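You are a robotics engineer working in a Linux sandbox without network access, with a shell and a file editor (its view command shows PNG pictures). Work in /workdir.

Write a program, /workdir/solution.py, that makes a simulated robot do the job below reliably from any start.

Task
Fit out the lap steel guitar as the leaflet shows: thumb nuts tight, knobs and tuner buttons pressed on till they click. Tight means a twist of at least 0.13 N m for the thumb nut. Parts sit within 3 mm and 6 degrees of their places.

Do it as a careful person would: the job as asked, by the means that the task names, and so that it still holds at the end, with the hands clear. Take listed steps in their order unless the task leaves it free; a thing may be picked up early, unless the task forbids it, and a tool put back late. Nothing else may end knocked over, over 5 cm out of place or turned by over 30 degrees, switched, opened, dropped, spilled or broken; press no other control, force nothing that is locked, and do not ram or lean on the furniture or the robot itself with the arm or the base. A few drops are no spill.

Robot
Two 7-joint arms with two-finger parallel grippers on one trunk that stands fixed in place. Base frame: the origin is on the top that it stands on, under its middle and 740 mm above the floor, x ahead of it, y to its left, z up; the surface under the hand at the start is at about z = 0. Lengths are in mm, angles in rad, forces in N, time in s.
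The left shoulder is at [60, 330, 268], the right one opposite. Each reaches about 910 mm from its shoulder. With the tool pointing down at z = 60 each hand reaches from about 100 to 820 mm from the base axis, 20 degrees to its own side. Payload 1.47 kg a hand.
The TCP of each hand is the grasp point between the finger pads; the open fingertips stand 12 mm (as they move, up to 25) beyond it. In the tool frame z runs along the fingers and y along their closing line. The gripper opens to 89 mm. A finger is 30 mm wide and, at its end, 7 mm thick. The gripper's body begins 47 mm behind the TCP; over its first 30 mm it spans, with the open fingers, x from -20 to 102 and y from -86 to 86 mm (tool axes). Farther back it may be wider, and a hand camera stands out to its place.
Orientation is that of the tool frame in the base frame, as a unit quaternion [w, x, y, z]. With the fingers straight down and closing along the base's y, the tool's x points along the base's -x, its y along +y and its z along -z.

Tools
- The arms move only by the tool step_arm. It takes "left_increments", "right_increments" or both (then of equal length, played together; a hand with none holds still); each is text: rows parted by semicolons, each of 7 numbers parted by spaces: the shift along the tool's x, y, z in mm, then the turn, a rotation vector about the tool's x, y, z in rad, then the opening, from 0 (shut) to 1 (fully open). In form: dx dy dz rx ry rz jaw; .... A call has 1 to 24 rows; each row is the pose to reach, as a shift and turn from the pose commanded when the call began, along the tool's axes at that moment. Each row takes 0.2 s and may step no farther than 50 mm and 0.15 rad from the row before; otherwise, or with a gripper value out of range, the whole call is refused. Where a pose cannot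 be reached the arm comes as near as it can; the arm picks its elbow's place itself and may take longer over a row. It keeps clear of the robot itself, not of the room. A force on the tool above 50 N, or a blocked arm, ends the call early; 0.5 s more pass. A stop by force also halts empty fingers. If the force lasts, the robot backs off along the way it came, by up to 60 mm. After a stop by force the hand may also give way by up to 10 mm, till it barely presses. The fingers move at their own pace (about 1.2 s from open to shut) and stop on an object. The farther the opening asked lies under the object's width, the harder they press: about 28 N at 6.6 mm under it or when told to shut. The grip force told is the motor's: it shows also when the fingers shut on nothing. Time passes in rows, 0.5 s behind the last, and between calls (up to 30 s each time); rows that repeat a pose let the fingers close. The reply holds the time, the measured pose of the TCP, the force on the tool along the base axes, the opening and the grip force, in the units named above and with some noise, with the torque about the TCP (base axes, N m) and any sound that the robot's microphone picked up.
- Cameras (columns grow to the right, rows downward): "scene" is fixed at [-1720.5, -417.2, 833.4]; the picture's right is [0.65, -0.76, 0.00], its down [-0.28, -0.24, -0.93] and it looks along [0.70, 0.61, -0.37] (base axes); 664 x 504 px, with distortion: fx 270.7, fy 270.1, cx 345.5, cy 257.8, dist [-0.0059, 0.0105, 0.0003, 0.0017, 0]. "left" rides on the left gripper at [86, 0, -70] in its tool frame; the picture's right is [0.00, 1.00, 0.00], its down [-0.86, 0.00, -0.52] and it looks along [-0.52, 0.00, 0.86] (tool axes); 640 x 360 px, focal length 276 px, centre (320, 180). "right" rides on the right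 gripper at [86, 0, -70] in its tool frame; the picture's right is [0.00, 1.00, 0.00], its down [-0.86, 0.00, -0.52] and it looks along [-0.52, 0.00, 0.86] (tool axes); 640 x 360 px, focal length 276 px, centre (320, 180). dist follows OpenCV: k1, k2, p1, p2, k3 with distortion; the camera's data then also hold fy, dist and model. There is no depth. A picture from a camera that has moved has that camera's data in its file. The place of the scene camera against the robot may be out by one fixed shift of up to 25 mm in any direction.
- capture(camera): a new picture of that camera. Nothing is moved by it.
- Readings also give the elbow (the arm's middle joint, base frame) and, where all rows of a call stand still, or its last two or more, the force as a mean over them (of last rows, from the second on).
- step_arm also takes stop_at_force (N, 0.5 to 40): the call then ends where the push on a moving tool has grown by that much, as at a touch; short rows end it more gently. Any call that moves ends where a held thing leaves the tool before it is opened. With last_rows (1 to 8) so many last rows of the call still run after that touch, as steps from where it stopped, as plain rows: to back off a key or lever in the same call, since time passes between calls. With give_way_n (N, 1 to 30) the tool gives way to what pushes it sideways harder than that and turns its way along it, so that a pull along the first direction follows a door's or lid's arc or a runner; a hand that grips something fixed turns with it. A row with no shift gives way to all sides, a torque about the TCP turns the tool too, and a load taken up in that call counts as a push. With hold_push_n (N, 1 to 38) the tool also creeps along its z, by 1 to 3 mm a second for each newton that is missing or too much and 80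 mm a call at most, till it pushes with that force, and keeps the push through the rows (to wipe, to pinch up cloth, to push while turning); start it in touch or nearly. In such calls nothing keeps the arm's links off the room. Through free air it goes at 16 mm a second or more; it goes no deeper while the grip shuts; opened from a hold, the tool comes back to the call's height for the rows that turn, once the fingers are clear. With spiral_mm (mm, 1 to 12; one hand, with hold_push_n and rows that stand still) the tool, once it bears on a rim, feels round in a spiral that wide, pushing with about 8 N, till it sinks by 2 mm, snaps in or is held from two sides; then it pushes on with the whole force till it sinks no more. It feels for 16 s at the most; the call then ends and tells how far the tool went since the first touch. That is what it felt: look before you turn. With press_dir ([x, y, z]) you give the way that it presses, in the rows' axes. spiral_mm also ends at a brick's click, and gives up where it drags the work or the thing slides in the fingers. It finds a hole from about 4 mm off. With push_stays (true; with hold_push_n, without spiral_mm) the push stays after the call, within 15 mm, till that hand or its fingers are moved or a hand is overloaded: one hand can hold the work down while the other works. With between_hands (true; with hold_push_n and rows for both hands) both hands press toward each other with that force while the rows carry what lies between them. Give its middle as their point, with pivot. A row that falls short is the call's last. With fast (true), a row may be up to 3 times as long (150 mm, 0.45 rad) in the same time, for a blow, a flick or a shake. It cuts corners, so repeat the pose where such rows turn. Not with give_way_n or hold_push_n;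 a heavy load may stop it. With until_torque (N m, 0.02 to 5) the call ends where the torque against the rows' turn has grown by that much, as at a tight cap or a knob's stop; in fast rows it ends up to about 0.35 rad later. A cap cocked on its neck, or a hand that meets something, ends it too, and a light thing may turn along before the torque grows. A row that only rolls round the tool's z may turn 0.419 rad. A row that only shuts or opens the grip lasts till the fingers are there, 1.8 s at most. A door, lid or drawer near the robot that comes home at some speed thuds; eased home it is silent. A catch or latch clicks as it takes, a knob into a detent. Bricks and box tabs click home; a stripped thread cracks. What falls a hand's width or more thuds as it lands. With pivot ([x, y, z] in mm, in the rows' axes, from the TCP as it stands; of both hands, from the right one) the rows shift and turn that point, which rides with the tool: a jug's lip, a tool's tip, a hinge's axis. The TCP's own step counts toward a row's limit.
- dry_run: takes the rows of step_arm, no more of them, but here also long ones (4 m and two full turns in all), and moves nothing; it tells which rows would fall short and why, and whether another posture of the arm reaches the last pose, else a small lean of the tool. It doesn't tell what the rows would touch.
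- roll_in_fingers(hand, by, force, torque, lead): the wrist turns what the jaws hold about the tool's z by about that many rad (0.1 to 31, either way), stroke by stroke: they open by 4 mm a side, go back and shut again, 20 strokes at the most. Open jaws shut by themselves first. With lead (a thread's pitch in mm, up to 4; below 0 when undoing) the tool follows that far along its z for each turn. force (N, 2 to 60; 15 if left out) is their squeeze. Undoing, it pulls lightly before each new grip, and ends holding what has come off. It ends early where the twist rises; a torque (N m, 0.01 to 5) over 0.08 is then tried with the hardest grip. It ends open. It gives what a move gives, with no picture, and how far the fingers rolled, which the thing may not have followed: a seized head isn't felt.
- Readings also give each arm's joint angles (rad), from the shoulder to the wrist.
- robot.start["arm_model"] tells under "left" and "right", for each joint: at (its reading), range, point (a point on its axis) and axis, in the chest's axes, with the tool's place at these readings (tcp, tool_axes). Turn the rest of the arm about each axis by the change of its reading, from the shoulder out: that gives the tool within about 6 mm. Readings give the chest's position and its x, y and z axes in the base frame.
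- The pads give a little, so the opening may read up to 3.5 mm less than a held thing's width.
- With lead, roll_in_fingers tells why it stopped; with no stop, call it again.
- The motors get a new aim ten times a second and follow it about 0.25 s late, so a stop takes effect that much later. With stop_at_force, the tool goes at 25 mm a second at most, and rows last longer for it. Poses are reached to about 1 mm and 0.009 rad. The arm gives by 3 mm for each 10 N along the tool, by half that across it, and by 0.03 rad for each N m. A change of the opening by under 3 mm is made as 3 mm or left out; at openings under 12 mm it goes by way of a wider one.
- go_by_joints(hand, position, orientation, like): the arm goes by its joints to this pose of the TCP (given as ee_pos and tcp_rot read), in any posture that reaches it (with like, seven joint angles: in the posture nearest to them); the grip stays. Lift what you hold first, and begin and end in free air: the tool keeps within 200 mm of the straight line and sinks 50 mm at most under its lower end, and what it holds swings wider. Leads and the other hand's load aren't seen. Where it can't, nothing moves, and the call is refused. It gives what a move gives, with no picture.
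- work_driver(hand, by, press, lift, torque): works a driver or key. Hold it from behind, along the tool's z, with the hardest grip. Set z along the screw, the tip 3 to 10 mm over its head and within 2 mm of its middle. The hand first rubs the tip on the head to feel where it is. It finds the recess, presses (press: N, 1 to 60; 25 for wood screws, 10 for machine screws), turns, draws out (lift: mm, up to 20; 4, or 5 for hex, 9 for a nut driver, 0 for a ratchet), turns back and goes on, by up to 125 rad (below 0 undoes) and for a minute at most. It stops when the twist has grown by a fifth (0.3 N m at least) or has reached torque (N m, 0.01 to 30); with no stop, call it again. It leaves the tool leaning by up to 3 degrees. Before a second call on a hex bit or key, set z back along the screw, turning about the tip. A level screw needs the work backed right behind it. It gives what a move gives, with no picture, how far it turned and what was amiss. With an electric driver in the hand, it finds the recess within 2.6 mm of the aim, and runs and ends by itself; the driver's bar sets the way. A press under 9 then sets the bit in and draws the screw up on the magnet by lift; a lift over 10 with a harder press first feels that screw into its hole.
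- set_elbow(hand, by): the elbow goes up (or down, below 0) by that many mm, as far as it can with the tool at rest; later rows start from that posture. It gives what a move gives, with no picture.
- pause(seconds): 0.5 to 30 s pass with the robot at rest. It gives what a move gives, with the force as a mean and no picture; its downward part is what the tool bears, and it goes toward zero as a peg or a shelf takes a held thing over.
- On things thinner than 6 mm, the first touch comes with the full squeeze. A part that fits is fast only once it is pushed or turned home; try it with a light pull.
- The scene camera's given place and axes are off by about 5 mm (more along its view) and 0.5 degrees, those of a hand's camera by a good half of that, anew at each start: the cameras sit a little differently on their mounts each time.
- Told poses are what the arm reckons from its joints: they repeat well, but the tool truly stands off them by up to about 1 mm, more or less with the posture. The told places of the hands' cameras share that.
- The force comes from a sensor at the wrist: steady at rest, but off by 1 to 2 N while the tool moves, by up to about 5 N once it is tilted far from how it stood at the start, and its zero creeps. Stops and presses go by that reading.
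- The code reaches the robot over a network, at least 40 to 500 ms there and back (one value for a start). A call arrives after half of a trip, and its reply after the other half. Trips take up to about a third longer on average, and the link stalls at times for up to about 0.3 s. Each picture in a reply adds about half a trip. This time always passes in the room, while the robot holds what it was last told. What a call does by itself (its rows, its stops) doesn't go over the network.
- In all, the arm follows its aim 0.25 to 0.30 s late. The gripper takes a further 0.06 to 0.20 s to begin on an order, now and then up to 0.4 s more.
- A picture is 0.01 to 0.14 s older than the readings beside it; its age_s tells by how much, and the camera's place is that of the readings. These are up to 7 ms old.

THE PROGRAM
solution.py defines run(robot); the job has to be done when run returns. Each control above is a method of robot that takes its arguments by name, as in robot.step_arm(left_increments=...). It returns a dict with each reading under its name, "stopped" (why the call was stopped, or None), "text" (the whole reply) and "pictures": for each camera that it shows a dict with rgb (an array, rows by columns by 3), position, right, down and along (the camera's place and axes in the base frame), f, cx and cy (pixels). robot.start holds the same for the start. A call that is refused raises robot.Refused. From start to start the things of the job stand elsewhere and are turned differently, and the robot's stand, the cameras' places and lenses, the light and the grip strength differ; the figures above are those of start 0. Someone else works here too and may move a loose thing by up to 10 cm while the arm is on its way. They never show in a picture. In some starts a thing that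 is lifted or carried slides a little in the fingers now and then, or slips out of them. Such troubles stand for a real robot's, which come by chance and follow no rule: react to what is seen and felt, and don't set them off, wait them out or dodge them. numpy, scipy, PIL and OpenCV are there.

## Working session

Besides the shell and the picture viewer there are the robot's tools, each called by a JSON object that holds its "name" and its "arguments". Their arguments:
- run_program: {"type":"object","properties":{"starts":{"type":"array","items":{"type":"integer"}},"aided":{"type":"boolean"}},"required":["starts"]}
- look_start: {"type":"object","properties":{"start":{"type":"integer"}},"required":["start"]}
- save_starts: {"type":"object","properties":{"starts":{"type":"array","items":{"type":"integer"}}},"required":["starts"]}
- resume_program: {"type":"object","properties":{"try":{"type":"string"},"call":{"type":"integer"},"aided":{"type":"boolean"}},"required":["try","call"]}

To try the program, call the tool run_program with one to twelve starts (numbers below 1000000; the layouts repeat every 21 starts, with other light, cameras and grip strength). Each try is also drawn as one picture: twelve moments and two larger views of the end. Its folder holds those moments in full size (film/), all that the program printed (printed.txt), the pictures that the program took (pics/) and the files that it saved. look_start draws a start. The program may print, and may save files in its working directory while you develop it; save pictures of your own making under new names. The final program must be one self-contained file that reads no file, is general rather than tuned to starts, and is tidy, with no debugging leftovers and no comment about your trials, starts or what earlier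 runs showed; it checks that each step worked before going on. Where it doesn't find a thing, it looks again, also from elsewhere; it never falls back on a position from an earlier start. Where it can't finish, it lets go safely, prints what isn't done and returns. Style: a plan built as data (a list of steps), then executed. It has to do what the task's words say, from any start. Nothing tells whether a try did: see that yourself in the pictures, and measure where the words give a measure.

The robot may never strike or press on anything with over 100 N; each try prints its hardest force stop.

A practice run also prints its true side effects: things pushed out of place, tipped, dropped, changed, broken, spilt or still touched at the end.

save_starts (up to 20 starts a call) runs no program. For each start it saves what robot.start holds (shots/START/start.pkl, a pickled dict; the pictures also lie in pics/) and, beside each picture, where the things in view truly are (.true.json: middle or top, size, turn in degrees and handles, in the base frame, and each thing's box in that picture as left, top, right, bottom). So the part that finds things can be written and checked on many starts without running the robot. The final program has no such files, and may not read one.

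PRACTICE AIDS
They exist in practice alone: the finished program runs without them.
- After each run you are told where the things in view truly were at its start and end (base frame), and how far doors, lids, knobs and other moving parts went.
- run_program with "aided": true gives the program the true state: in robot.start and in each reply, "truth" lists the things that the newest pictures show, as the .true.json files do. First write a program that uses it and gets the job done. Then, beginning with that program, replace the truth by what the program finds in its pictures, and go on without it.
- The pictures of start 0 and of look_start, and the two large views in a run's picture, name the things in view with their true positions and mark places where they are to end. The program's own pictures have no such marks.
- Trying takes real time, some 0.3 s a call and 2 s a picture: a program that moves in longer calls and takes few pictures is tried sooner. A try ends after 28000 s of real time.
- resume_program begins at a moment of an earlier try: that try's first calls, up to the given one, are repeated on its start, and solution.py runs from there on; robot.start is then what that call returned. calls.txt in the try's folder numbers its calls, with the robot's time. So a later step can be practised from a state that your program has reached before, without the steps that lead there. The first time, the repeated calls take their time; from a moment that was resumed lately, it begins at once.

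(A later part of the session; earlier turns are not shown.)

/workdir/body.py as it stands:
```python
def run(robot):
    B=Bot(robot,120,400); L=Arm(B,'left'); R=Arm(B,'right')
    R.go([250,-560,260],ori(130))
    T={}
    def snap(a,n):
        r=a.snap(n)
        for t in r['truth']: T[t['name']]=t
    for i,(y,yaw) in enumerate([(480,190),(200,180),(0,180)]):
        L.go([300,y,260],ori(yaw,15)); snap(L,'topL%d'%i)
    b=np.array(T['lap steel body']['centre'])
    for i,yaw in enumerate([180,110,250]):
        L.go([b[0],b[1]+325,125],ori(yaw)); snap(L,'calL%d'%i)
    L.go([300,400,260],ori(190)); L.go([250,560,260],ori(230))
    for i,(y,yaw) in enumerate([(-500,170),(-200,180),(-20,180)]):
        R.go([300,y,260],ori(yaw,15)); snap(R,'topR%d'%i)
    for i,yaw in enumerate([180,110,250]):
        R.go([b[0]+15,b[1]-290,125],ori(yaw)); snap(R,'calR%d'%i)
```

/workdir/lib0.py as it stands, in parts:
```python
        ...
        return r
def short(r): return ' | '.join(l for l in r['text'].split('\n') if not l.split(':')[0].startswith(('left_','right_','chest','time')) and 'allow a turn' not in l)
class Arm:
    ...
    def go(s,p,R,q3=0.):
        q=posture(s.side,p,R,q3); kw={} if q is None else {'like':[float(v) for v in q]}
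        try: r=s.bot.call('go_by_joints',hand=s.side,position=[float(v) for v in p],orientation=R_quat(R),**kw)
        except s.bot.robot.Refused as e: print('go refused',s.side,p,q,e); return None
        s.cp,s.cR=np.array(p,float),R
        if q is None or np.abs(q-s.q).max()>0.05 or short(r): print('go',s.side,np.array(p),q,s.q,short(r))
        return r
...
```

{"name": "run_program", "arguments": {"starts": [0,1,2,3,4,5], "aided": true}}

```text
start 0: the program ran to its end; ended at 48 s after 27 calls; force stops 0; side effects: none; picture: runs/008_start0/film.png
truly, at the start (base frame, mm): fretboard middle [260.0, 235.0, 15.0], turned -90.0 degrees; pickup middle [246.0, -41.0, 15.0], turned -8.0 degrees; pickup surround middle [226.0, -165.0, 5.0], turned 6.0 degrees; control plate middle [118.0, -142.0, 14.0], turned -66.0 degrees; bridge middle [259.0, -269.0, 9.0], turned 1.0 degrees; lap steel body middle [372.0, 55.0, 30.0], turned -90.0 degrees; leaflet middle [597.0, 153.0, 133.0], turned -89.0 degrees; long batten rest middle [260.0, 235.0, 6.0], turned -90.0 degrees; tin of wax middle [330.0, -470.0, 16.0], turned -90.0 degrees; short batten rest middle [118.0, -142.0, 6.0], turned -66.0 degrees
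truly, at the end (base frame, mm): fretboard middle [260.0, 235.0, 15.0], turned -90.0 degrees; pickup middle [246.0, -41.0, 15.0], turned -8.0 degrees; pickup surround middle [226.0, -165.0, 5.0], turned 6.0 degrees; control plate middle [118.0, -142.0, 14.0], turned -66.0 degrees; bridge middle [259.0, -269.0, 9.0], turned 1.0 degrees; thumb nut middle [212.0, -254.0, 7.0], turned -86.0 degrees; tuner button middle [137.0, 286.0, 10.0], turned -89.0 degrees; tuner button middle [155.0, 349.0, 10.0], turned -77.0 degrees; tuner button middle [193.0, 185.0, 10.0], turned -96.0 degrees; lap steel body middle [372.0, 55.0, 30.0], turned -90.0 degrees; packet of strings middle [330.0, 570.0, 9.0], turned -82.0 degrees; tin of wax middle [330.0, -470.0, 16.0], turned -90.0 degrees; short batten rest middle [118.0, -142.0, 6.0], turned -66.0 degrees; banded pack of coasters middle [340.0, 870.0, 12.0], turned -90.0 degrees; long batten rest middle [260.0, 235.0, 6.0], turned -90.0 degrees; leaflet middle [597.0, 153.0, 133.0], turned -89.0 degrees

start 1: the program ran to its end; ended at 39 s after 27 calls; force stops 0; side effects: none; picture: runs/008_start1/film.png
truly, at the start (base frame, mm): fretboard middle [260.0, 235.0, 15.0], turned -90.0 degrees; pickup middle [235.0, -42.0, 15.0], turned -5.0 degrees; pickup surround middle [205.0, -149.0, 5.0], turned 23.0 degrees; control plate middle [109.0, -76.0, 14.0], turned -96.0 degrees; lap steel body middle [372.0, 55.0, 30.0], turned -90.0 degrees; long batten rest middle [260.0, 235.0, 6.0], turned -90.0 degrees; leaflet middle [598.0, 87.0, 133.0], turned -94.0 degrees; packet of strings middle [330.0, 570.0, 9.0], turned -82.0 degrees; tin of wax middle [330.0, -470.0, 16.0], turned -90.0 degrees
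truly, at the end (base frame, mm): fretboard middle [260.0, 235.0, 15.0], turned -90.0 degrees; pickup middle [235.0, -42.0, 15.0], turned -5.0 degrees; pickup surround middle [205.0, -149.0, 5.0], turned 23.0 degrees; control plate middle [109.0, -76.0, 14.0], turned -96.0 degrees; bridge middle [240.0, -277.0, 9.0], turned 20.0 degrees; thumb nut middle [279.0, -388.0, 7.0], turned -89.0 degrees; tuner button middle [162.0, 418.0, 10.0], turned -124.0 degrees; tuner button middle [163.0, 374.0, 10.0], turned -86.0 degrees; tuner button middle [140.0, 139.0, 10.0], turned -88.0 degrees; tuner button middle [174.0, 191.0, 10.0], turned -101.0 degrees; lap steel body middle [372.0, 55.0, 30.0], turned -90.0 degrees; packet of strings middle [330.0, 570.0, 9.0], turned -82.0 degrees; tin of wax middle [330.0, -470.0, 16.0], turned -90.0 degrees; leaflet middle [598.0, 87.0, 133.0], turned -94.0 degrees; banded pack of coasters middle [340.0, 870.0, 12.0], turned -90.0 degrees; long batten rest middle [260.0, 235.0, 6.0], turned -90.0 degrees
go left [372. 380. 125.] [-0.16 -0.37  0.    2.73  0.    0.78 -1.38] [-0.11 -0.37 -0.05  2.73 -0.03  0.78 -1.36]

start 2: the program ran to its end; ended at 44 s after 27 calls; force stops 0; side effects: none; picture: runs/008_start2/film.png
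truly, at the start (base frame, mm): fretboard middle [260.0, 235.0, 15.0], turned -90.0 degrees; bone nut bar middle [135.0, 10.0, 12.0], turned -9.0 degrees; pickup middle [229.0, -23.0, 15.0], turned -6.0 degrees; pickup surround middle [236.0, -124.0, 5.0], turned 6.0 degrees; control plate middle [151.0, -168.0, 14.0], turned -107.0 degrees; bridge middle [230.0, -289.0, 9.0], turned -9.0 degrees; control knob middle [159.0, 73.0, 9.0], turned -73.0 degrees; control knob middle [149.0, -62.0, 9.0], turned -76.0 degrees; lap steel body middle [372.0, 55.0, 30.0], turned -90.0 degrees; leaflet middle [582.0, 50.0, 133.0], turned -87.0 degrees; tin of wax middle [330.0, -470.0, 16.0], turned -90.0 degrees
truly, at the end (base frame, mm): fretboard middle [260.0, 235.0, 15.0], turned -90.0 degrees; bone nut bar middle [135.0, 10.0, 12.0], turned -9.0 degrees; pickup middle [229.0, -23.0, 15.0], turned -6.0 degrees; pickup surround middle [236.0, -124.0, 5.0], turned 6.0 degrees; control plate middle [151.0, -168.0, 14.0], turned -107.0 degrees; bridge middle [230.0, -289.0, 9.0], turned -9.0 degrees; thumb nut middle [232.0, -220.0, 7.0], turned -91.0 degrees; thumb nut middle [160.0, -320.0, 7.0], turned -57.0 degrees; control knob middle [159.0, 73.0, 9.0], turned -73.0 degrees; control knob middle [149.0, -62.0, 9.0], turned -76.0 degrees; tuner button middle [194.0, 436.0, 10.0], turned -100.0 degrees; tuner button middle [171.0, 375.0, 10.0], turned -50.0 degrees; tuner button middle [126.0, 152.0, 10.0], turned -90.0 degrees; lap steel body middle [372.0, 55.0, 30.0], turned -90.0 degrees; packet of strings middle [330.0, 570.0, 9.0], turned -82.0 degrees; tin of wax middle [330.0, -470.0, 16.0], turned -90.0 degrees

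start 3: the program ran to its end; ended at 39 s after 27 calls; force stops 0; side effects: none; picture: runs/008_start3/film.png
truly, at the start (base frame, mm): fretboard middle [210.0, 285.0, 15.0], turned -90.0 degrees; bone nut bar middle [127.0, 116.0, 12.0], turned 21.0 degrees; pickup middle [188.0, 11.0, 15.0], turned 7.0 degrees; pickup surround middle [184.0, -96.0, 5.0], turned 8.0 degrees; control plate middle [90.0, -118.0, 14.0], turned -79.0 degrees; bridge middle [199.0, -252.0, 9.0], turned 9.0 degrees; lap steel body middle [322.0, 105.0, 30.0], turned -90.0 degrees; leaflet middle [525.0, 242.0, 133.0], turned -92.0 degrees; packet of strings middle [280.0, 620.0, 9.0], turned -82.0 degrees
truly, at the end (base frame, mm): fretboard middle [210.0, 285.0, 15.0], turned -90.0 degrees; bone nut bar middle [127.0, 116.0, 12.0], turned 21.0 degrees; pickup middle [188.0, 11.0, 15.0], turned 7.0 degrees; pickup surround middle [184.0, -96.0, 5.0], turned 8.0 degrees; control plate middle [90.0, -118.0, 14.0], turned -79.0 degrees; bridge middle [199.0, -252.0, 9.0], turned 9.0 degrees; thumb nut middle [196.0, -172.0, 7.0], turned -119.0 degrees; thumb nut middle [49.0, -242.0, 7.0], turned -83.0 degrees; tuner button middle [127.0, 446.0, 10.0], turned -84.0 degrees; tuner button middle [100.0, 201.0, 10.0], turned -94.0 degrees; lap steel body middle [322.0, 105.0, 30.0], turned -90.0 degrees; packet of strings middle [280.0, 620.0, 9.0], turned -82.0 degrees; tin of wax middle [280.0, -420.0, 16.0], turned -90.0 degrees; short batten rest middle [90.0, -118.0, 6.0], turned -79.0 degrees; long batten rest middle [210.0, 285.0, 6.0], turned -90.0 degrees; banded pack of coasters middle [290.0, 920.0, 12.0], turned -90.0 degrees

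start 4: the program crashed; ended at 13 s after 7 calls; force stops 0; side effects: none; picture: runs/008_start4/film.png
truly, at the start (base frame, mm): fretboard middle [260.0, 235.0, 15.0], turned -90.0 degrees; bone nut bar middle [140.0, 95.0, 12.0], turned -6.0 degrees; pickup middle [229.0, -44.0, 15.0], turned -8.0 degrees; pickup surround middle [217.0, -160.0, 5.0], turned -10.0 degrees; control plate middle [134.0, -158.0, 14.0], turned -68.0 degrees; bridge middle [232.0, -265.0, 9.0], turned 1.0 degrees; thumb nut middle [155.0, -263.0, 7.0], turned -100.0 degrees; thumb nut middle [272.0, -374.0, 7.0], turned -60.0 degrees; control knob middle [176.0, -7.0, 9.0], turned -92.0 degrees; control knob middle [128.0, -20.0, 9.0], turned -103.0 degrees; tuner button middle [166.0, 386.0, 10.0], turned -86.0 degrees; tuner button middle [92.0, 239.0, 10.0], turned -111.0 degrees; tuner button middle [197.0, 348.0, 10.0], turned -61.0 degrees; tuner button middle [163.0, 237.0, 10.0], turned -69.0 degrees; tuner button middle [144.0, 196.0, 10.0], turned -118.0 degrees; tuner button middle [197.0, 38.0, 10.0], turned -59.0 degrees
truly, at the end (base frame, mm): fretboard middle [260.0, 235.0, 15.0], turned -90.0 degrees; bone nut bar middle [140.0, 95.0, 12.0], turned -6.0 degrees; pickup middle [229.0, -44.0, 15.0], turned -8.0 degrees; pickup surround middle [217.0, -160.0, 5.0], turned -10.0 degrees; control plate middle [134.0, -158.0, 14.0], turned -68.0 degrees; bridge middle [232.0, -265.0, 9.0], turned 1.0 degrees; thumb nut middle [155.0, -263.0, 7.0], turned -100.0 degrees; thumb nut middle [272.0, -374.0, 7.0], turned -60.0 degrees; control knob middle [176.0, -7.0, 9.0], turned -92.0 degrees; control knob middle [128.0, -20.0, 9.0], turned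 -103.0 degrees; tuner button middle [166.0, 386.0, 10.0], turned -86.0 degrees; tuner button middle [92.0, 239.0, 10.0], turned -111.0 degrees; tuner button middle [197.0, 348.0, 10.0], turned -61.0 degrees; tuner button middle [163.0, 237.0, 10.0], turned -69.0 degrees; tuner button middle [144.0, 196.0, 10.0], turned -118.0 degrees; tuner button middle [197.0, 38.0, 10.0], turned -59.0 degrees
go right [ 250 -560  260] [-0.88 -0.62  0.    2.5   0.    1.26 -0.01] [-0.86 -0.62 -0.02  2.5  -0.01  1.26 -0.01] head pan, tilt: [0.035, 1.11]
go left [300 480 260] [-0.64 -0.91  0.    2.73  0.13  1.1  -0.52] [-0.62 -0.91 -0.02  2.73  0.12  1.1  -0.5 ] head pan, tilt: [0.035, 1.11]
go left [300 200 260] [ 0.61 -0.94  0.    2.74 -0.16  1.14  0.67] [ 0.6  -0.95  0.01  2.74 -0.15  1.14  0.66] head pan, tilt: [0.035, 1.11]
go left [300   0 260] [ 1.05 -0.33  0.    2.33 -0.27  1.03  1.18] [ 1.07 -0.33 -0.01  2.33 -0.27  1.03  1.18] head pan, tilt: [0.035, 1.11]
Traceback (most recent call last):
  File "solution.py", line 99, in run
    b=np.array(T['lap steel body']['centre'])
               ~^^^^^^^^^^^^^^^^^^
KeyError: 'lap steel body'

start 5: the program crashed; ended at 11 s after 7 calls; force stops 0; side effects: none; picture: runs/008_start5/film.png
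truly, at the start (base frame, mm): fretboard middle [260.0, 235.0, 15.0], turned -90.0 degrees; pickup middle [226.0, -26.0, 15.0], turned 6.0 degrees; pickup surround middle [217.0, -164.0, 5.0], turned -5.0 degrees; control plate middle [114.0, -66.0, 14.0], turned -112.0 degrees; control knob middle [178.0, -77.0, 9.0], turned -84.0 degrees; lap steel body middle [372.0, 55.0, 30.0], turned -90.0 degrees; long batten rest middle [260.0, 235.0, 6.0], turned -90.0 degrees; leaflet middle [593.0, 114.0, 133.0], turned -97.0 degrees; short batten rest middle [114.0, -66.0, 6.0], turned -112.0 degrees
truly, at the end (base frame, mm): fretboard middle [260.0, 235.0, 15.0], turned -90.0 degrees; bone nut bar middle [153.0, 63.0, 12.0], turned -4.0 degrees; pickup middle [226.0, -26.0, 15.0], turned 6.0 degrees; pickup surround middle [217.0, -164.0, 5.0], turned -5.0 degrees; control plate middle [114.0, -66.0, 14.0], turned -112.0 degrees; bridge middle [240.0, -321.0, 9.0], turned 17.0 degrees; thumb nut middle [112.0, -166.0, 7.0], turned -89.0 degrees; thumb nut middle [251.0, -246.0, 7.0], turned -110.0 degrees; control knob middle [201.0, 40.0, 9.0], turned -82.0 degrees; control knob middle [178.0, -77.0, 9.0], turned -84.0 degrees; tuner button middle [181.0, 417.0, 10.0], turned -105.0 degrees; tuner button middle [113.0, 259.0, 10.0], turned -88.0 degrees; tuner button middle [180.0, 330.0, 10.0], turned -98.0 degrees; tuner button middle [72.0, 167.0, 10.0], turned -58.0 degrees; tuner button middle [140.0, 142.0, 10.0], turned -67.0 degrees; tuner button middle [183.0, 111.0, 10.0], turned -101.0 degrees
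Traceback (most recent call last):
  File "solution.py", line 99, in run
    b=np.array(T['lap steel body']['centre'])
               ~^^^^^^^^^^^^^^^^^^
KeyError: 'lap steel body'
```

```bash
cd /workdir; sed -i "s/b=np.array(T\['lap steel body'\]\['centre'\])/b=np.array(T['fretboard']['centre'])+[112,-180,0]/" body.py; sed -i "s/and 'allow a turn' not in l)/and 'allow a turn' not in l and 'head pan' not in l)/; s/np.abs(q-s.q).max()>0.05/np.abs(q-s.q).max()>0.15/" lib0.py; cat lib0.py body.py > solution.py
```

```text
(no output)
```

{"name": "run_program", "arguments": {"starts": [4,5,6,7,8,9,10,11], "aided": true}}

```text
start 4: the program ran to its end; ended at 43 s after 27 calls; force stops 0; side effects: none; picture: runs/009_start4/film.png
truly, at the start (base frame, mm): fretboard middle [260.0, 235.0, 15.0], turned -90.0 degrees; bone nut bar middle [140.0, 95.0, 12.0], turned -6.0 degrees; pickup middle [229.0, -44.0, 15.0], turned -8.0 degrees; pickup surround middle [217.0, -160.0, 5.0], turned -10.0 degrees; control plate middle [134.0, -158.0, 14.0], turned -68.0 degrees; bridge middle [232.0, -265.0, 9.0], turned 1.0 degrees; thumb nut middle [155.0, -263.0, 7.0], turned -100.0 degrees; thumb nut middle [272.0, -374.0, 7.0], turned -60.0 degrees; control knob middle [176.0, -7.0, 9.0], turned -92.0 degrees; control knob middle [128.0, -20.0, 9.0], turned -103.0 degrees; tuner button middle [166.0, 386.0, 10.0], turned -86.0 degrees; tuner button middle [92.0, 239.0, 10.0], turned -111.0 degrees; tuner button middle [197.0, 348.0, 10.0], turned -61.0 degrees; tuner button middle [163.0, 237.0, 10.0], turned -69.0 degrees; tuner button middle [144.0, 196.0, 10.0], turned -118.0 degrees; tuner button middle [197.0, 38.0, 10.0], turned -59.0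 degrees
truly, at the end (base frame, mm): fretboard middle [260.0, 235.0, 15.0], turned -90.0 degrees; bone nut bar middle [140.0, 95.0, 12.0], turned -6.0 degrees; pickup middle [229.0, -44.0, 15.0], turned -8.0 degrees; pickup surround middle [217.0, -160.0, 5.0], turned -10.0 degrees; control plate middle [134.0, -158.0, 14.0], turned -68.0 degrees; bridge middle [232.0, -265.0, 9.0], turned 1.0 degrees; thumb nut middle [155.0, -263.0, 7.0], turned -100.0 degrees; thumb nut middle [272.0, -374.0, 7.0], turned -60.0 degrees; control knob middle [176.0, -7.0, 9.0], turned -92.0 degrees; control knob middle [128.0, -20.0, 9.0], turned -103.0 degrees; tuner button middle [166.0, 386.0, 10.0], turned -86.0 degrees; tuner button middle [92.0, 239.0, 10.0], turned -111.0 degrees; tuner button middle [197.0, 348.0, 10.0], turned -61.0 degrees; tuner button middle [163.0, 237.0, 10.0], turned -69.0 degrees; tuner button middle [144.0, 196.0, 10.0], turned -118.0 degrees; tuner button middle [197.0, 38.0, 10.0], turned -59.0 degrees

start 5: the program ran to its end; ended at 41 s after 27 calls; force stops 0; side effects: none; picture: runs/009_start5/film.png
truly, at the start (base frame, mm): fretboard middle [260.0, 235.0, 15.0], turned -90.0 degrees; pickup middle [226.0, -26.0, 15.0], turned 6.0 degrees; pickup surround middle [217.0, -164.0, 5.0], turned -5.0 degrees; control plate middle [114.0, -66.0, 14.0], turned -112.0 degrees; control knob middle [178.0, -77.0, 9.0], turned -84.0 degrees; lap steel body middle [372.0, 55.0, 30.0], turned -90.0 degrees; long batten rest middle [260.0, 235.0, 6.0], turned -90.0 degrees; leaflet middle [593.0, 114.0, 133.0], turned -97.0 degrees; short batten rest middle [114.0, -66.0, 6.0], turned -112.0 degrees
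truly, at the end (base frame, mm): fretboard middle [260.0, 235.0, 15.0], turned -90.0 degrees; pickup middle [226.0, -26.0, 15.0], turned 6.0 degrees; pickup surround middle [217.0, -164.0, 5.0], turned -5.0 degrees; control plate middle [114.0, -66.0, 14.0], turned -112.0 degrees; bridge middle [240.0, -321.0, 9.0], turned 17.0 degrees; thumb nut middle [251.0, -246.0, 7.0], turned -110.0 degrees; control knob middle [178.0, -77.0, 9.0], turned -84.0 degrees; tuner button middle [181.0, 417.0, 10.0], turned -105.0 degrees; tuner button middle [180.0, 330.0, 10.0], turned -98.0 degrees; tuner button middle [140.0, 142.0, 10.0], turned -67.0 degrees; lap steel body middle [372.0, 55.0, 30.0], turned -90.0 degrees; packet of strings middle [330.0, 570.0, 9.0], turned -82.0 degrees; tin of wax middle [330.0, -470.0, 16.0], turned -90.0 degrees; short batten rest middle [114.0, -66.0, 6.0], turned -112.0 degrees; leaflet middle [593.0, 114.0, 133.0], turned -97.0 degrees; banded pack of coasters middle [340.0, 870.0, 12.0], turned -90.0 degrees

start 6: the program ran to its end; ended at 44 s after 27 calls; force stops 0; side effects: none; picture: runs/009_start6/film.png
truly, at the start (base frame, mm): fretboard middle [260.0, 235.0, 15.0], turned -90.0 degrees; pickup middle [252.0, -48.0, 15.0], turned 1.0 degrees; pickup surround middle [206.0, -154.0, 5.0], turned 4.0 degrees; control plate middle [98.0, -90.0, 14.0], turned -105.0 degrees; control knob middle [163.0, -8.0, 9.0], turned -83.0 degrees; control knob middle [204.0, -70.0, 9.0], turned -77.0 degrees; leaflet middle [591.0, 187.0, 133.0], turned -86.0 degrees; lap steel body middle [372.0, 55.0, 30.0], turned -90.0 degrees; long batten rest middle [260.0, 235.0, 6.0], turned -90.0 degrees; short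 batten rest middle [98.0, -90.0, 6.0], turned -105.0 degrees
truly, at the end (base frame, mm): fretboard middle [260.0, 235.0, 15.0], turned -90.0 degrees; pickup middle [252.0, -48.0, 15.0], turned 1.0 degrees; pickup surround middle [206.0, -154.0, 5.0], turned 4.0 degrees; control plate middle [98.0, -90.0, 14.0], turned -105.0 degrees; bridge middle [250.0, -281.0, 9.0], turned -8.0 degrees; thumb nut middle [133.0, -197.0, 7.0], turned -97.0 degrees; thumb nut middle [180.0, -232.0, 7.0], turned -56.0 degrees; control knob middle [163.0, -8.0, 9.0], turned -83.0 degrees; control knob middle [204.0, -70.0, 9.0], turned -77.0 degrees; tuner button middle [140.0, 405.0, 10.0], turned -114.0 degrees; tuner button middle [184.0, 329.0, 10.0], turned -111.0 degrees; tuner button middle [130.0, 160.0, 10.0], turned -106.0 degrees; tuner button middle [200.0, 233.0, 10.0], turned -77.0 degrees; tuner button middle [178.0, 151.0, 10.0], turned -94.0 degrees; lap steel body middle [372.0, 55.0, 30.0], turned -90.0 degrees; packet of strings middle [330.0, 570.0, 9.0], turned -82.0 degrees

start 7: the program ran to its end; ended at 40 s after 27 calls; force stops 0; side effects: none; picture: runs/009_start7/film.png
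truly, at the start (base frame, mm): fretboard middle [210.0, 185.0, 15.0], turned -90.0 degrees; pickup middle [198.0, -71.0, 15.0], turned 5.0 degrees; pickup surround middle [171.0, -185.0, 5.0], turned 4.0 degrees; control plate middle [72.0, -141.0, 14.0], turned -80.0 degrees; leaflet middle [528.0, 37.0, 133.0], turned -92.0 degrees; lap steel body middle [322.0, 5.0, 30.0], turned -90.0 degrees; tin of wax middle [280.0, -520.0, 16.0], turned -90.0 degrees
truly, at the end (base frame, mm): fretboard middle [210.0, 185.0, 15.0], turned -90.0 degrees; pickup middle [198.0, -71.0, 15.0], turned 5.0 degrees; pickup surround middle [171.0, -185.0, 5.0], turned 4.0 degrees; control plate middle [72.0, -141.0, 14.0], turned -80.0 degrees; bridge middle [184.0, -317.0, 9.0], turned -6.0 degrees; thumb nut middle [110.0, -232.0, 7.0], turned -109.0 degrees; thumb nut middle [173.0, -417.0, 7.0], turned -60.0 degrees; tuner button middle [69.0, 225.0, 10.0], turned -109.0 degrees; tuner button middle [35.0, 217.0, 10.0], turned -94.0 degrees; tuner button middle [122.0, 77.0, 10.0], turned -56.0 degrees; lap steel body middle [322.0, 5.0, 30.0], turned -90.0 degrees; packet of strings middle [280.0, 520.0, 9.0], turned -82.0 degrees; tin of wax middle [280.0, -520.0, 16.0], turned -90.0 degrees; banded pack of coasters middle [290.0, 820.0, 12.0], turned -90.0 degrees; leaflet middle [528.0, 37.0, 133.0], turned -92.0 degrees; wooden muddler middle [284.0, 950.0, 75.0], turned -90.0 degrees

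start 8: the program ran to its end; ended at 42 s after 27 calls; force stops 0; side effects: none; picture: runs/009_start8/film.png
truly, at the start (base frame, mm): fretboard middle [260.0, 135.0, 15.0], turned -90.0 degrees; bone nut bar middle [188.0, -17.0, 12.0], turned 16.0 degrees; pickup middle [258.0, -130.0, 15.0], turned 0.0 degrees; pickup surround middle [214.0, -237.0, 5.0], turned 0.0 degrees; control plate middle [89.0, -133.0, 14.0], turned -68.0 degrees; bridge middle [230.0, -400.0, 9.0], turned 11.0 degrees; leaflet middle [595.0, -1.0, 133.0], turned -87.0 degrees; lap steel body middle [372.0, -45.0, 30.0], turned -90.0 degrees; tin of wax middle [330.0, -570.0, 16.0], turned -90.0 degrees
truly, at the end (base frame, mm): fretboard middle [260.0, 135.0, 15.0], turned -90.0 degrees; bone nut bar middle [188.0, -17.0, 12.0], turned 16.0 degrees; pickup middle [258.0, -130.0, 15.0], turned 0.0 degrees; pickup surround middle [214.0, -237.0, 5.0], turned 0.0 degrees; control plate middle [89.0, -133.0, 14.0], turned -68.0 degrees; bridge middle [230.0, -400.0, 9.0], turned 11.0 degrees; thumb nut middle [183.0, -337.0, 7.0], turned -78.0 degrees; thumb nut middle [299.0, -486.0, 7.0], turned -89.0 degrees; tuner button middle [61.0, 194.0, 10.0], turned -89.0 degrees; tuner button middle [106.0, 191.0, 10.0], turned -114.0 degrees; tuner button middle [191.0, 103.0, 10.0], turned -96.0 degrees; lap steel body middle [372.0, -45.0, 30.0], turned -90.0 degrees; tin of wax middle [330.0, -570.0, 16.0], turned -90.0 degrees; packet of strings middle [330.0, 470.0, 9.0], turned -82.0 degrees; banded pack of coasters middle [340.0, 770.0, 12.0], turned -90.0 degrees; leaflet middle [595.0, -1.0, 133.0], turned -87.0 degrees

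start 9: the program ran to its end; ended at 40 s after 27 calls; force stops 0; side effects: none; picture: runs/009_start9/film.png
truly, at the start (base frame, mm): fretboard middle [210.0, 185.0, 15.0], turned -90.0 degrees; pickup middle [204.0, -86.0, 15.0], turned 10.0 degrees; pickup surround middle [154.0, -193.0, 5.0], turned -12.0 degrees; control plate middle [74.0, -115.0, 14.0], turned -72.0 degrees; control knob middle [139.0, -95.0, 9.0], turned -72.0 degrees; leaflet middle [527.0, 39.0, 133.0], turned -88.0 degrees; lap steel body middle [322.0, 5.0, 30.0], turned -90.0 degrees
truly, at the end (base frame, mm): fretboard middle [210.0, 185.0, 15.0], turned -90.0 degrees; pickup middle [204.0, -86.0, 15.0], turned 10.0 degrees; pickup surround middle [154.0, -193.0, 5.0], turned -12.0 degrees; control plate middle [74.0, -115.0, 14.0], turned -72.0 degrees; bridge middle [189.0, -361.0, 9.0], turned 29.0 degrees; thumb nut middle [158.0, -285.0, 7.0], turned -112.0 degrees; control knob middle [139.0, -95.0, 9.0], turned -72.0 degrees; tuner button middle [28.0, 232.0, 10.0], turned -60.0 degrees; tuner button middle [152.0, 132.0, 10.0], turned -90.0 degrees; tuner button middle [145.0, 88.0, 10.0], turned -78.0 degrees; lap steel body middle [322.0, 5.0, 30.0], turned -90.0 degrees; packet of strings middle [280.0, 520.0, 9.0], turned -82.0 degrees; tin of wax middle [280.0, -520.0, 16.0], turned -90.0 degrees; banded pack of coasters middle [290.0, 820.0, 12.0], turned -90.0 degrees; leaflet middle [527.0, 39.0, 133.0], turned -88.0 degrees; wooden muddler middle [284.0, 950.0, 75.0], turned -90.0 degrees

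start 10: the program ran to its end; ended at 43 s after 27 calls; force stops 0; side effects: none; picture: runs/009_start10/film.png
truly, at the start (base frame, mm): fretboard middle [260.0, 135.0, 15.0], turned -90.0 degrees; pickup middle [258.0, -155.0, 15.0], turned 4.0 degrees; pickup surround middle [247.0, -264.0, 5.0], turned -1.0 degrees; leaflet middle [602.0, -10.0, 133.0], turned -93.0 degrees; lap steel body middle [372.0, -45.0, 30.0], turned -90.0 degrees; tin of wax middle [330.0, -570.0, 16.0], turned -90.0 degrees
truly, at the end (base frame, mm): fretboard middle [260.0, 135.0, 15.0], turned -90.0 degrees; pickup middle [258.0, -155.0, 15.0], turned 4.0 degrees; pickup surround middle [247.0, -264.0, 5.0], turned -1.0 degrees; control plate middle [169.0, -257.0, 14.0], turned -89.0 degrees; bridge middle [227.0, -389.0, 9.0], turned 5.0 degrees; thumb nut middle [179.0, -359.0, 7.0], turned -56.0 degrees; thumb nut middle [285.0, -468.0, 7.0], turned -55.0 degrees; tuner button middle [102.0, 208.0, 10.0], turned -105.0 degrees; tuner button middle [166.0, 237.0, 10.0], turned -98.0 degrees; tuner button middle [149.0, 46.0, 10.0], turned -123.0 degrees; lap steel body middle [372.0, -45.0, 30.0], turned -90.0 degrees; short batten rest middle [169.0, -257.0, 6.0], turned -89.0 degrees; tin of wax middle [330.0, -570.0, 16.0], turned -90.0 degrees; packet of strings middle [330.0, 470.0, 9.0], turned -82.0 degrees; banded pack of coasters middle [340.0, 770.0, 12.0], turned -90.0 degrees; leaflet middle [602.0, -10.0, 133.0], turned -93.0 degrees

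start 11: the program ran to its end; ended at 47 s after 27 calls; force stops 0; side effects: none; picture: runs/009_start11/film.png
truly, at the start (base frame, mm): fretboard middle [260.0, 235.0, 15.0], turned -90.0 degrees; bone nut bar middle [140.0, -30.0, 12.0], turned 10.0 degrees; pickup middle [231.0, -36.0, 15.0], turned 6.0 degrees; pickup surround middle [250.0, -139.0, 5.0], turned -1.0 degrees; control plate middle [163.0, -157.0, 14.0], turned -74.0 degrees; lap steel body middle [372.0, 55.0, 30.0], turned -90.0 degrees; leaflet middle [600.0, 64.0, 133.0], turned -88.0 degrees; tin of wax middle [330.0, -470.0, 16.0], turned -90.0 degrees; packet of strings middle [330.0, 570.0, 9.0], turned -82.0 degrees
truly, at the end (base frame, mm): fretboard middle [260.0, 235.0, 15.0], turned -90.0 degrees; bone nut bar middle [140.0, -30.0, 12.0], turned 10.0 degrees; pickup middle [231.0, -36.0, 15.0], turned 6.0 degrees; pickup surround middle [250.0, -139.0, 5.0], turned -1.0 degrees; control plate middle [163.0, -157.0, 14.0], turned -74.0 degrees; bridge middle [245.0, -280.0, 9.0], turned 9.0 degrees; thumb nut middle [268.0, -376.0, 7.0], turned -104.0 degrees; tuner button middle [114.0, 259.0, 10.0], turned -116.0 degrees; lap steel body middle [372.0, 55.0, 30.0], turned -90.0 degrees; packet of strings middle [330.0, 570.0, 9.0], turned -82.0 degrees; tin of wax middle [330.0, -470.0, 16.0], turned -90.0 degrees; short batten rest middle [163.0, -157.0, 6.0], turned -74.0 degrees; leaflet middle [600.0, 64.0, 133.0], turned -88.0 degrees; banded pack of coasters middle [340.0, 870.0, 12.0], turned -90.0 degrees; long batten rest middle [260.0, 235.0, 6.0], turned -90.0 degrees
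```

{"name": "run_program", "arguments": {"starts": [12,13,14,15,16,17,18,19], "aided": true}}

```text
start 12: the program ran to its end; ended at 45 s after 27 calls; force stops 0; side effects: none; picture: runs/010_start12/film.png
truly, at the start (base frame, mm): fretboard middle [260.0, 135.0, 15.0], turned -90.0 degrees; pickup middle [251.0, -124.0, 15.0], turned 10.0 degrees; pickup surround middle [215.0, -265.0, 5.0], turned -18.0 degrees; bridge middle [233.0, -391.0, 9.0], turned -4.0 degrees; thumb nut middle [248.0, -464.0, 7.0], turned -116.0 degrees; lap steel body middle [372.0, -45.0, 30.0], turned -90.0 degrees; leaflet middle [592.0, 12.0, 133.0], turned -97.0 degrees; tin of wax middle [330.0, -570.0, 16.0], turned -90.0 degrees; long batten rest middle [260.0, 135.0, 6.0], turned -90.0 degrees
truly, at the end (base frame, mm): fretboard middle [260.0, 135.0, 15.0], turned -90.0 degrees; pickup middle [251.0, -124.0, 15.0], turned 10.0 degrees; pickup surround middle [215.0, -265.0, 5.0], turned -18.0 degrees; control plate middle [139.0, -250.0, 14.0], turned -86.0 degrees; bridge middle [233.0, -391.0, 9.0], turned -4.0 degrees; thumb nut middle [188.0, -362.0, 7.0], turned -82.0 degrees; thumb nut middle [248.0, -464.0, 7.0], turned -116.0 degrees; tuner button middle [144.0, 244.0, 10.0], turned -92.0 degrees; tuner button middle [87.0, 173.0, 10.0], turned -105.0 degrees; tuner button middle [61.0, 135.0, 10.0], turned -101.0 degrees; tuner button middle [199.0, 132.0, 10.0], turned -64.0 degrees; lap steel body middle [372.0, -45.0, 30.0], turned -90.0 degrees; tin of wax middle [330.0, -570.0, 16.0], turned -90.0 degrees; packet of strings middle [330.0, 470.0, 9.0], turned -82.0 degrees; short batten rest middle [139.0, -250.0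, 6.0], turned -86.0 degrees; banded pack of coasters middle [340.0, 770.0, 12.0], turned -90.0 degrees

start 13: the program ran to its end; ended at 44 s after 27 calls; force stops 0; side effects: none; picture: runs/010_start13/film.png
truly, at the start (base frame, mm): fretboard middle [260.0, 135.0, 15.0], turned -90.0 degrees; bone nut bar middle [169.0, -31.0, 12.0], turned 7.0 degrees; pickup middle [230.0, -124.0, 15.0], turned 18.0 degrees; control plate middle [108.0, -134.0, 14.0], turned -74.0 degrees; bridge middle [248.0, -415.0, 9.0], turned 5.0 degrees; leaflet middle [585.0, -35.0, 133.0], turned -92.0 degrees; tin of wax middle [330.0, -570.0, 16.0], turned -90.0 degrees; long batten rest middle [260.0, 135.0, 6.0], turned -90.0 degrees; lap steel body middle [372.0, -45.0, 30.0], turned -90.0 degrees
truly, at the end (base frame, mm): fretboard middle [260.0, 135.0, 15.0], turned -90.0 degrees; bone nut bar middle [169.0, -31.0, 12.0], turned 7.0 degrees; pickup middle [230.0, -124.0, 15.0], turned 18.0 degrees; pickup surround middle [226.0, -297.0, 5.0], turned 9.0 degrees; control plate middle [108.0, -134.0, 14.0], turned -74.0 degrees; bridge middle [248.0, -415.0, 9.0], turned 5.0 degrees; thumb nut middle [170.0, -329.0, 7.0], turned -118.0 degrees; tuner button middle [61.0, 193.0, 10.0], turned -74.0 degrees; tuner button middle [186.0, 265.0, 10.0], turned -54.0 degrees; tuner button middle [128.0, 72.0, 10.0], turned -71.0 degrees; tuner button middle [178.0, 29.0, 10.0], turned -78.0 degrees; lap steel body middle [372.0, -45.0, 30.0], turned -90.0 degrees; tin of wax middle [330.0, -570.0, 16.0], turned -90.0 degrees; packet of strings middle [330.0, 470.0, 9.0], turned -82.0 degrees; banded pack of coasters middle [340.0, 770.0,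 12.0], turned -90.0 degrees; leaflet middle [585.0, -35.0, 133.0], turned -92.0 degrees

start 14: the program ran to its end; ended at 40 s after 27 calls; force stops 0; side effects: none; picture: runs/010_start14/film.png
truly, at the start (base frame, mm): fretboard middle [260.0, 135.0, 15.0], turned -90.0 degrees; bone nut bar middle [154.0, -17.0, 12.0], turned 27.0 degrees; pickup middle [248.0, -123.0, 15.0], turned 17.0 degrees; pickup surround middle [230.0, -226.0, 5.0], turned -1.0 degrees; control plate middle [112.0, -214.0, 14.0], turned -75.0 degrees; bridge middle [240.0, -359.0, 9.0], turned 20.0 degrees; lap steel body middle [372.0, -45.0, 30.0], turned -90.0 degrees; leaflet middle [580.0, -6.0, 133.0], turned -93.0 degrees; tin of wax middle [330.0, -570.0, 16.0], turned -90.0 degrees; long batten rest middle [260.0, 135.0, 6.0], turned -90.0 degrees
truly, at the end (base frame, mm): fretboard middle [260.0, 135.0, 15.0], turned -90.0 degrees; bone nut bar middle [154.0, -17.0, 12.0], turned 27.0 degrees; pickup middle [248.0, -123.0, 15.0], turned 17.0 degrees; pickup surround middle [230.0, -226.0, 5.0], turned -1.0 degrees; control plate middle [112.0, -214.0, 14.0], turned -75.0 degrees; bridge middle [240.0, -359.0, 9.0], turned 20.0 degrees; thumb nut middle [245.0, -433.0, 7.0], turned -107.0 degrees; thumb nut middle [154.0, -351.0, 7.0], turned -98.0 degrees; tuner button middle [53.0, 241.0, 10.0], turned -97.0 degrees; tuner button middle [123.0, 183.0, 10.0], turned -122.0 degrees; tuner button middle [123.0, 57.0, 10.0], turned -72.0 degrees; lap steel body middle [372.0, -45.0, 30.0], turned -90.0 degrees; tin of wax middle [330.0, -570.0, 16.0], turned -90.0 degrees; packet of strings middle [330.0, 470.0, 9.0], turned -82.0 degrees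; banded pack of coasters middle [340.0, 770.0, 12.0], turned -90.0 degrees; leaflet middle [580.0, -6.0, 133.0], turned -93.0 degrees

start 15: the program ran to its end; ended at 43 s after 27 calls; force stops 0; side effects: none; picture: runs/010_start15/film.png
truly, at the start (base frame, mm): fretboard middle [260.0, 235.0, 15.0], turned -90.0 degrees; pickup middle [260.0, -45.0, 15.0], turned 1.0 degrees; pickup surround middle [240.0, -172.0, 5.0], turned -12.0 degrees; control plate middle [161.0, -142.0, 14.0], turned -79.0 degrees; bridge middle [251.0, -310.0, 9.0], turned -13.0 degrees; leaflet middle [591.0, 16.0, 133.0], turned -88.0 degrees; lap steel body middle [372.0, 55.0, 30.0], turned -90.0 degrees; long batten rest middle [260.0, 235.0, 6.0], turned -90.0 degrees
truly, at the end (base frame, mm): fretboard middle [260.0, 235.0, 15.0], turned -90.0 degrees; pickup middle [260.0, -45.0, 15.0], turned 1.0 degrees; pickup surround middle [240.0, -172.0, 5.0], turned -12.0 degrees; control plate middle [161.0, -142.0, 14.0], turned -79.0 degrees; bridge middle [251.0, -310.0, 9.0], turned -13.0 degrees; thumb nut middle [125.0, -247.0, 7.0], turned -109.0 degrees; thumb nut middle [172.0, -305.0, 7.0], turned -91.0 degrees; tuner button middle [159.0, 372.0, 10.0], turned -113.0 degrees; tuner button middle [143.0, 129.0, 10.0], turned -55.0 degrees; lap steel body middle [372.0, 55.0, 30.0], turned -90.0 degrees; packet of strings middle [330.0, 570.0, 9.0], turned -82.0 degrees; tin of wax middle [330.0, -470.0, 16.0], turned -90.0 degrees; short batten rest middle [161.0, -142.0, 6.0], turned -79.0 degrees; leaflet middle [591.0, 16.0, 133.0], turned -88.0 degrees; banded pack of coasters middle [340.0, 870.0, 12.0], turned -90.0 degrees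; long batten rest middle [260.0, 235.0, 6.0], turned -90.0 degrees

start 16: the program ran to its end; ended at 39 s after 27 calls; force stops 0; side effects: none; picture: runs/010_start16/film.png
truly, at the start (base frame, mm): fretboard middle [260.0, 135.0, 15.0], turned -90.0 degrees; bone nut bar middle [150.0, -58.0, 12.0], turned 0.0 degrees; pickup middle [248.0, -147.0, 15.0], turned -11.0 degrees; pickup surround middle [214.0, -272.0, 5.0], turned -5.0 degrees; control plate middle [108.0, -224.0, 14.0], turned -97.0 degrees; bridge middle [248.0, -401.0, 9.0], turned 9.0 degrees; thumb nut middle [193.0, -348.0, 7.0], turned -103.0 degrees; control knob middle [195.0, -91.0, 9.0], turned -84.0 degrees; control knob middle [189.0, -150.0, 9.0], turned -71.0 degrees; tuner button middle [68.0, 227.0, 10.0], turned -70.0 degrees; tuner button middle [78.0, 166.0, 10.0], turned -72.0 degrees; tuner button middle [99.0, 69.0, 10.0], turned -84.0 degrees; tuner button middle [150.0, 1.0, 10.0], turned -109.0 degrees; tuner button middle [109.0, 33.0, 10.0], turned -57.0 degrees; tuner button middle [154.0, 82.0, 10.0], turned -99.0 degrees; leaflet middle [601.0, -71.0, 133.0], turned -86.0 degrees
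truly, at the end (base frame, mm): fretboard middle [260.0, 135.0, 15.0], turned -90.0 degrees; bone nut bar middle [150.0, -58.0, 12.0], turned 0.0 degrees; pickup middle [248.0, -147.0, 15.0], turned -11.0 degrees; pickup surround middle [214.0, -272.0, 5.0], turned -5.0 degrees; control plate middle [108.0, -224.0, 14.0], turned -97.0 degrees; bridge middle [248.0, -401.0, 9.0], turned 9.0 degrees; thumb nut middle [193.0, -348.0, 7.0], turned -103.0 degrees; thumb nut middle [139.0, -378.0, 7.0], turned -119.0 degrees; control knob middle [195.0, -91.0, 9.0], turned -84.0 degrees; control knob middle [189.0, -150.0, 9.0], turned -71.0 degrees; tuner button middle [68.0, 227.0, 10.0], turned -70.0 degrees; tuner button middle [78.0, 166.0, 10.0], turned -72.0 degrees; tuner button middle [99.0, 69.0, 10.0], turned -84.0 degrees; tuner button middle [150.0, 1.0, 10.0], turned -109.0 degrees; tuner button middle [109.0, 33.0, 10.0], turned -57.0 degrees; tuner button middle [154.0, 82.0, 10.0], turned -99.0 degrees

start 17: the program ran to its end; ended at 36 s after 27 calls; force stops 0; side effects: none; picture: runs/010_start17/film.png
truly, at the start (base frame, mm): fretboard middle [260.0, 135.0, 15.0], turned -90.0 degrees; pickup middle [247.0, -151.0, 15.0], turned 0.0 degrees; pickup surround middle [227.0, -261.0, 5.0], turned 2.0 degrees; bridge middle [245.0, -418.0, 9.0], turned -2.0 degrees; thumb nut middle [164.0, -375.0, 7.0], turned -116.0 degrees; tin of wax middle [330.0, -570.0, 16.0], turned -90.0 degrees; leaflet middle [599.0, 62.0, 133.0], turned -87.0 degrees; lap steel body middle [372.0, -45.0, 30.0], turned -90.0 degrees
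truly, at the end (base frame, mm): fretboard middle [260.0, 135.0, 15.0], turned -90.0 degrees; pickup middle [247.0, -151.0, 15.0], turned 0.0 degrees; pickup surround middle [227.0, -261.0, 5.0], turned 2.0 degrees; bridge middle [245.0, -418.0, 9.0], turned -2.0 degrees; thumb nut middle [144.0, -271.0, 7.0], turned -119.0 degrees; thumb nut middle [164.0, -375.0, 7.0], turned -116.0 degrees; tuner button middle [175.0, 297.0, 10.0], turned -76.0 degrees; tuner button middle [104.0, 221.0, 10.0], turned -57.0 degrees; tuner button middle [143.0, 75.0, 10.0], turned -57.0 degrees; lap steel body middle [372.0, -45.0, 30.0], turned -90.0 degrees; tin of wax middle [330.0, -570.0, 16.0], turned -90.0 degrees; packet of strings middle [330.0, 470.0, 9.0], turned -82.0 degrees; banded pack of coasters middle [340.0, 770.0, 12.0], turned -90.0 degrees; leaflet middle [599.0, 62.0, 133.0], turned -87.0 degrees

start 18: the program ran to its end; ended at 39 s after 27 calls; force stops 0; side effects: none; picture: runs/010_start18/film.png
truly, at the start (base frame, mm): fretboard middle [210.0, 185.0, 15.0], turned -90.0 degrees; pickup middle [193.0, -92.0, 15.0], turned 9.0 degrees; pickup surround middle [193.0, -212.0, 5.0], turned 1.0 degrees; control plate middle [112.0, -214.0, 14.0], turned -102.0 degrees; bridge middle [188.0, -365.0, 9.0], turned -7.0 degrees; leaflet middle [522.0, -5.0, 133.0], turned -90.0 degrees; lap steel body middle [322.0, 5.0, 30.0], turned -90.0 degrees; tin of wax middle [280.0, -520.0, 16.0], turned -90.0 degrees
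truly, at the end (base frame, mm): fretboard middle [210.0, 185.0, 15.0], turned -90.0 degrees; pickup middle [193.0, -92.0, 15.0], turned 9.0 degrees; pickup surround middle [193.0, -212.0, 5.0], turned 1.0 degrees; control plate middle [112.0, -214.0, 14.0], turned -102.0 degrees; bridge middle [188.0, -365.0, 9.0], turned -7.0 degrees; thumb nut middle [264.0, -411.0, 7.0], turned -126.0 degrees; tuner button middle [30.0, 247.0, 10.0], turned -75.0 degrees; tuner button middle [15.0, 202.0, 10.0], turned -112.0 degrees; tuner button middle [94.0, 136.0, 10.0], turned -72.0 degrees; tuner button middle [135.0, 157.0, 10.0], turned -96.0 degrees; lap steel body middle [322.0, 5.0, 30.0], turned -90.0 degrees; packet of strings middle [280.0, 520.0, 9.0], turned -82.0 degrees; short batten rest middle [112.0, -214.0, 6.0], turned -102.0 degrees; tin of wax middle [280.0, -520.0, 16.0], turned -90.0 degrees; leaflet middle [522.0, -5.0, 133.0], turned -90.0 degrees; banded pack of coasters middle [290.0, 820.0, 12.0], turned -90.0 degrees

start 19: the program ran to its end; ended at 50 s after 27 calls; force stops 0; side effects: none; picture: runs/010_start19/film.png
truly, at the start (base frame, mm): fretboard middle [260.0, 35.0, 15.0], turned -90.0 degrees; bone nut bar middle [173.0, -124.0, 12.0], turned 18.0 degrees; pickup middle [254.0, -226.0, 15.0], turned -11.0 degrees; pickup surround middle [188.0, -334.0, 5.0], turned -15.0 degrees; control plate middle [107.0, -218.0, 14.0], turned -61.0 degrees; bridge middle [239.0, -484.0, 9.0], turned 13.0 degrees; control knob middle [197.0, -200.0, 9.0], turned -123.0 degrees; control knob middle [182.0, -247.0, 9.0], turned -108.0 degrees; tuner button middle [144.0, 187.0, 10.0], turned -69.0 degrees; tuner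 button middle [110.0, 81.0, 10.0], turned -104.0 degrees; tuner button middle [191.0, 94.0, 10.0], turned -95.0 degrees; tuner button middle [149.0, -29.0, 10.0], turned -82.0 degrees; tuner button middle [111.0, -84.0, 10.0], turned -74.0 degrees; tuner button middle [190.0, -70.0, 10.0], turned -84.0 degrees; leaflet middle [591.0, -111.0, 133.0], turned -90.0 degrees; lap steel body middle [372.0, -145.0, 30.0], turned -90.0 degrees
truly, at the end (base frame, mm): fretboard middle [260.0, 35.0, 15.0], turned -90.0 degrees; bone nut bar middle [173.0, -124.0, 12.0], turned 18.0 degrees; pickup middle [254.0, -226.0, 15.0], turned -11.0 degrees; pickup surround middle [188.0, -334.0, 5.0], turned -15.0 degrees; control plate middle [107.0, -218.0, 14.0], turned -61.0 degrees; bridge middle [239.0, -484.0, 9.0], turned 13.0 degrees; thumb nut middle [143.0, -480.0, 7.0], turned -66.0 degrees; thumb nut middle [106.0, -406.0, 7.0], turned -122.0 degrees; control knob middle [197.0, -200.0, 9.0], turned -123.0 degrees; control knob middle [182.0, -247.0, 9.0], turned -108.0 degrees; tuner button middle [144.0, 187.0, 10.0], turned -69.0 degrees; tuner button middle [110.0, 81.0, 10.0], turned -104.0 degrees; tuner button middle [191.0, 94.0, 10.0], turned -95.0 degrees; tuner button middle [149.0, -29.0, 10.0], turned -82.0 degrees; tuner button middle [111.0, -84.0, 10.0], turned -74.0 degrees; tuner button middle [190.0, -70.0, 10.0], turned -84.0 degrees
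```

```bash
cd /workdir; mkdir -p data; for s in 0 1 2 3; do ln -sfn ../runs/008_start$s data/$s; done; for s in 4 5 6 7 8 9 10 11; do ln -sfn ../runs/009_start$s data/$s; done; for s in 12 13 14 15 16 17 18 19; do ln -sfn ../runs/010_start$s data/$s; done
cat > layouts.py <<'EOF'
import pickle,glob,numpy as np,json
def layout(s):
    T={}
    for f in sorted(glob.glob(f'data/{s}/*.pkl')):
        for t in pickle.load(open(f,'rb'))['truth']: T[(t['name'],tuple(t['centre']))]=t
    for f in glob.glob(f'shots/{s}/pics/*.true.json'):
        for t in json.load(open(f))['things']: T[(t['name'],tuple(t['centre']))]=t
    return list(T.values())
if __name__=='__main__':
  for s in range(20):
    L=[t for t in layout(s) if t['name'] in('fretboard','bone nut bar','pickup','pickup surround','control plate','bridge','thumb nut','control knob','tuner button')]
    h=[]
    for t in L:
        x,y,_=t['centre']; d=min(np.hypot(x-60,y-330),np.hypot(x-60,y+330)); e=np.hypot(x,y)
        if d<135 or e<115: h.append('%s(%d,%d)%s%d'%(t['name'].split()[-1][:4],x,y,'B' if d<135 else 'P',d if d<135 else e))
    P=np.array([t['centre'][:2] for t in L if t['size'][0]==t['size'][1]]); D=np.linalg.norm(P[:,None]-P,axis=2)+999*np.eye(len(P))
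    print(s,len(L),int(D.min()),' '.join(h))
EOF
python3 layouts.py
```

```text
0 16 51 butt(137,286)B88 butt(155,349)B96
1 16 42 butt(162,418)B134 butt(163,374)B112
2 16 49 butt(171,375)B119 butt(56,223)B107 nut(160,-320)B100
3 16 40 butt(127,446)B133 butt(65,94)P114 nut(49,-242)B88 knob(87,-29)P91 butt(38,229)B103 knob(87,11)P87 butt(96,259)B79
4 16 45 nut(155,-263)B116 butt(166,386)B119 butt(92,239)B96
5 16 53 butt(113,259)B88 butt(180,330)B120
6 16 48 butt(140,405)B109 butt(113,249)B96 butt(184,329)B124
7 16 34 bar(90,-3)P90 butt(69,225)B105 butt(35,217)B115 brid(184,-317)B124 nut(110,-232)B110 butt(46,88)P99
8 16 45 nut(183,-337)B123
9 16 44 bar(92,52)P105 butt(28,232)B103 butt(134,235)B120 brid(189,-361)B132 nut(158,-285)B107 nut(12,-213)B126
10 16 53 butt(102,208)B129 butt(104,-44)P112 plat(169,-257)B131 nut(179,-359)B122 butt(90,38)P97
11 16 41 butt(114,259)B89 butt(54,227)B103
12 16 46 butt(144,244)B120 butt(108,-39)P114 plat(139,-250)B112 nut(188,-362)B131 butt(110,23)P112
13 16 59 nut(170,-329)B110
14 16 51 plat(112,-214)B127 butt(53,241)B89 nut(154,-351)B96 butt(86,17)P87
15 16 50 butt(159,372)B107 butt(85,34)P91 nut(125,-247)B105 nut(172,-305)B114 butt(139,225)B131
16 16 37 plat(108,-224)B116 nut(193,-348)B134 butt(68,227)B103 butt(109,33)P113 nut(139,-378)B92
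17 16 54 nut(164,-375)B113 butt(175,297)B119 butt(104,221)B117 nut(144,-271)B102 butt(89,71)P113
18 16 46 bar(106,21)P108 plat(112,-214)B127 brid(188,-365)B132 knob(89,-41)P97 butt(30,247)B88 butt(54,97)P111
19 16 49 surr(188,-334)B128 plat(107,-218)B121 nut(106,-406)B88
```

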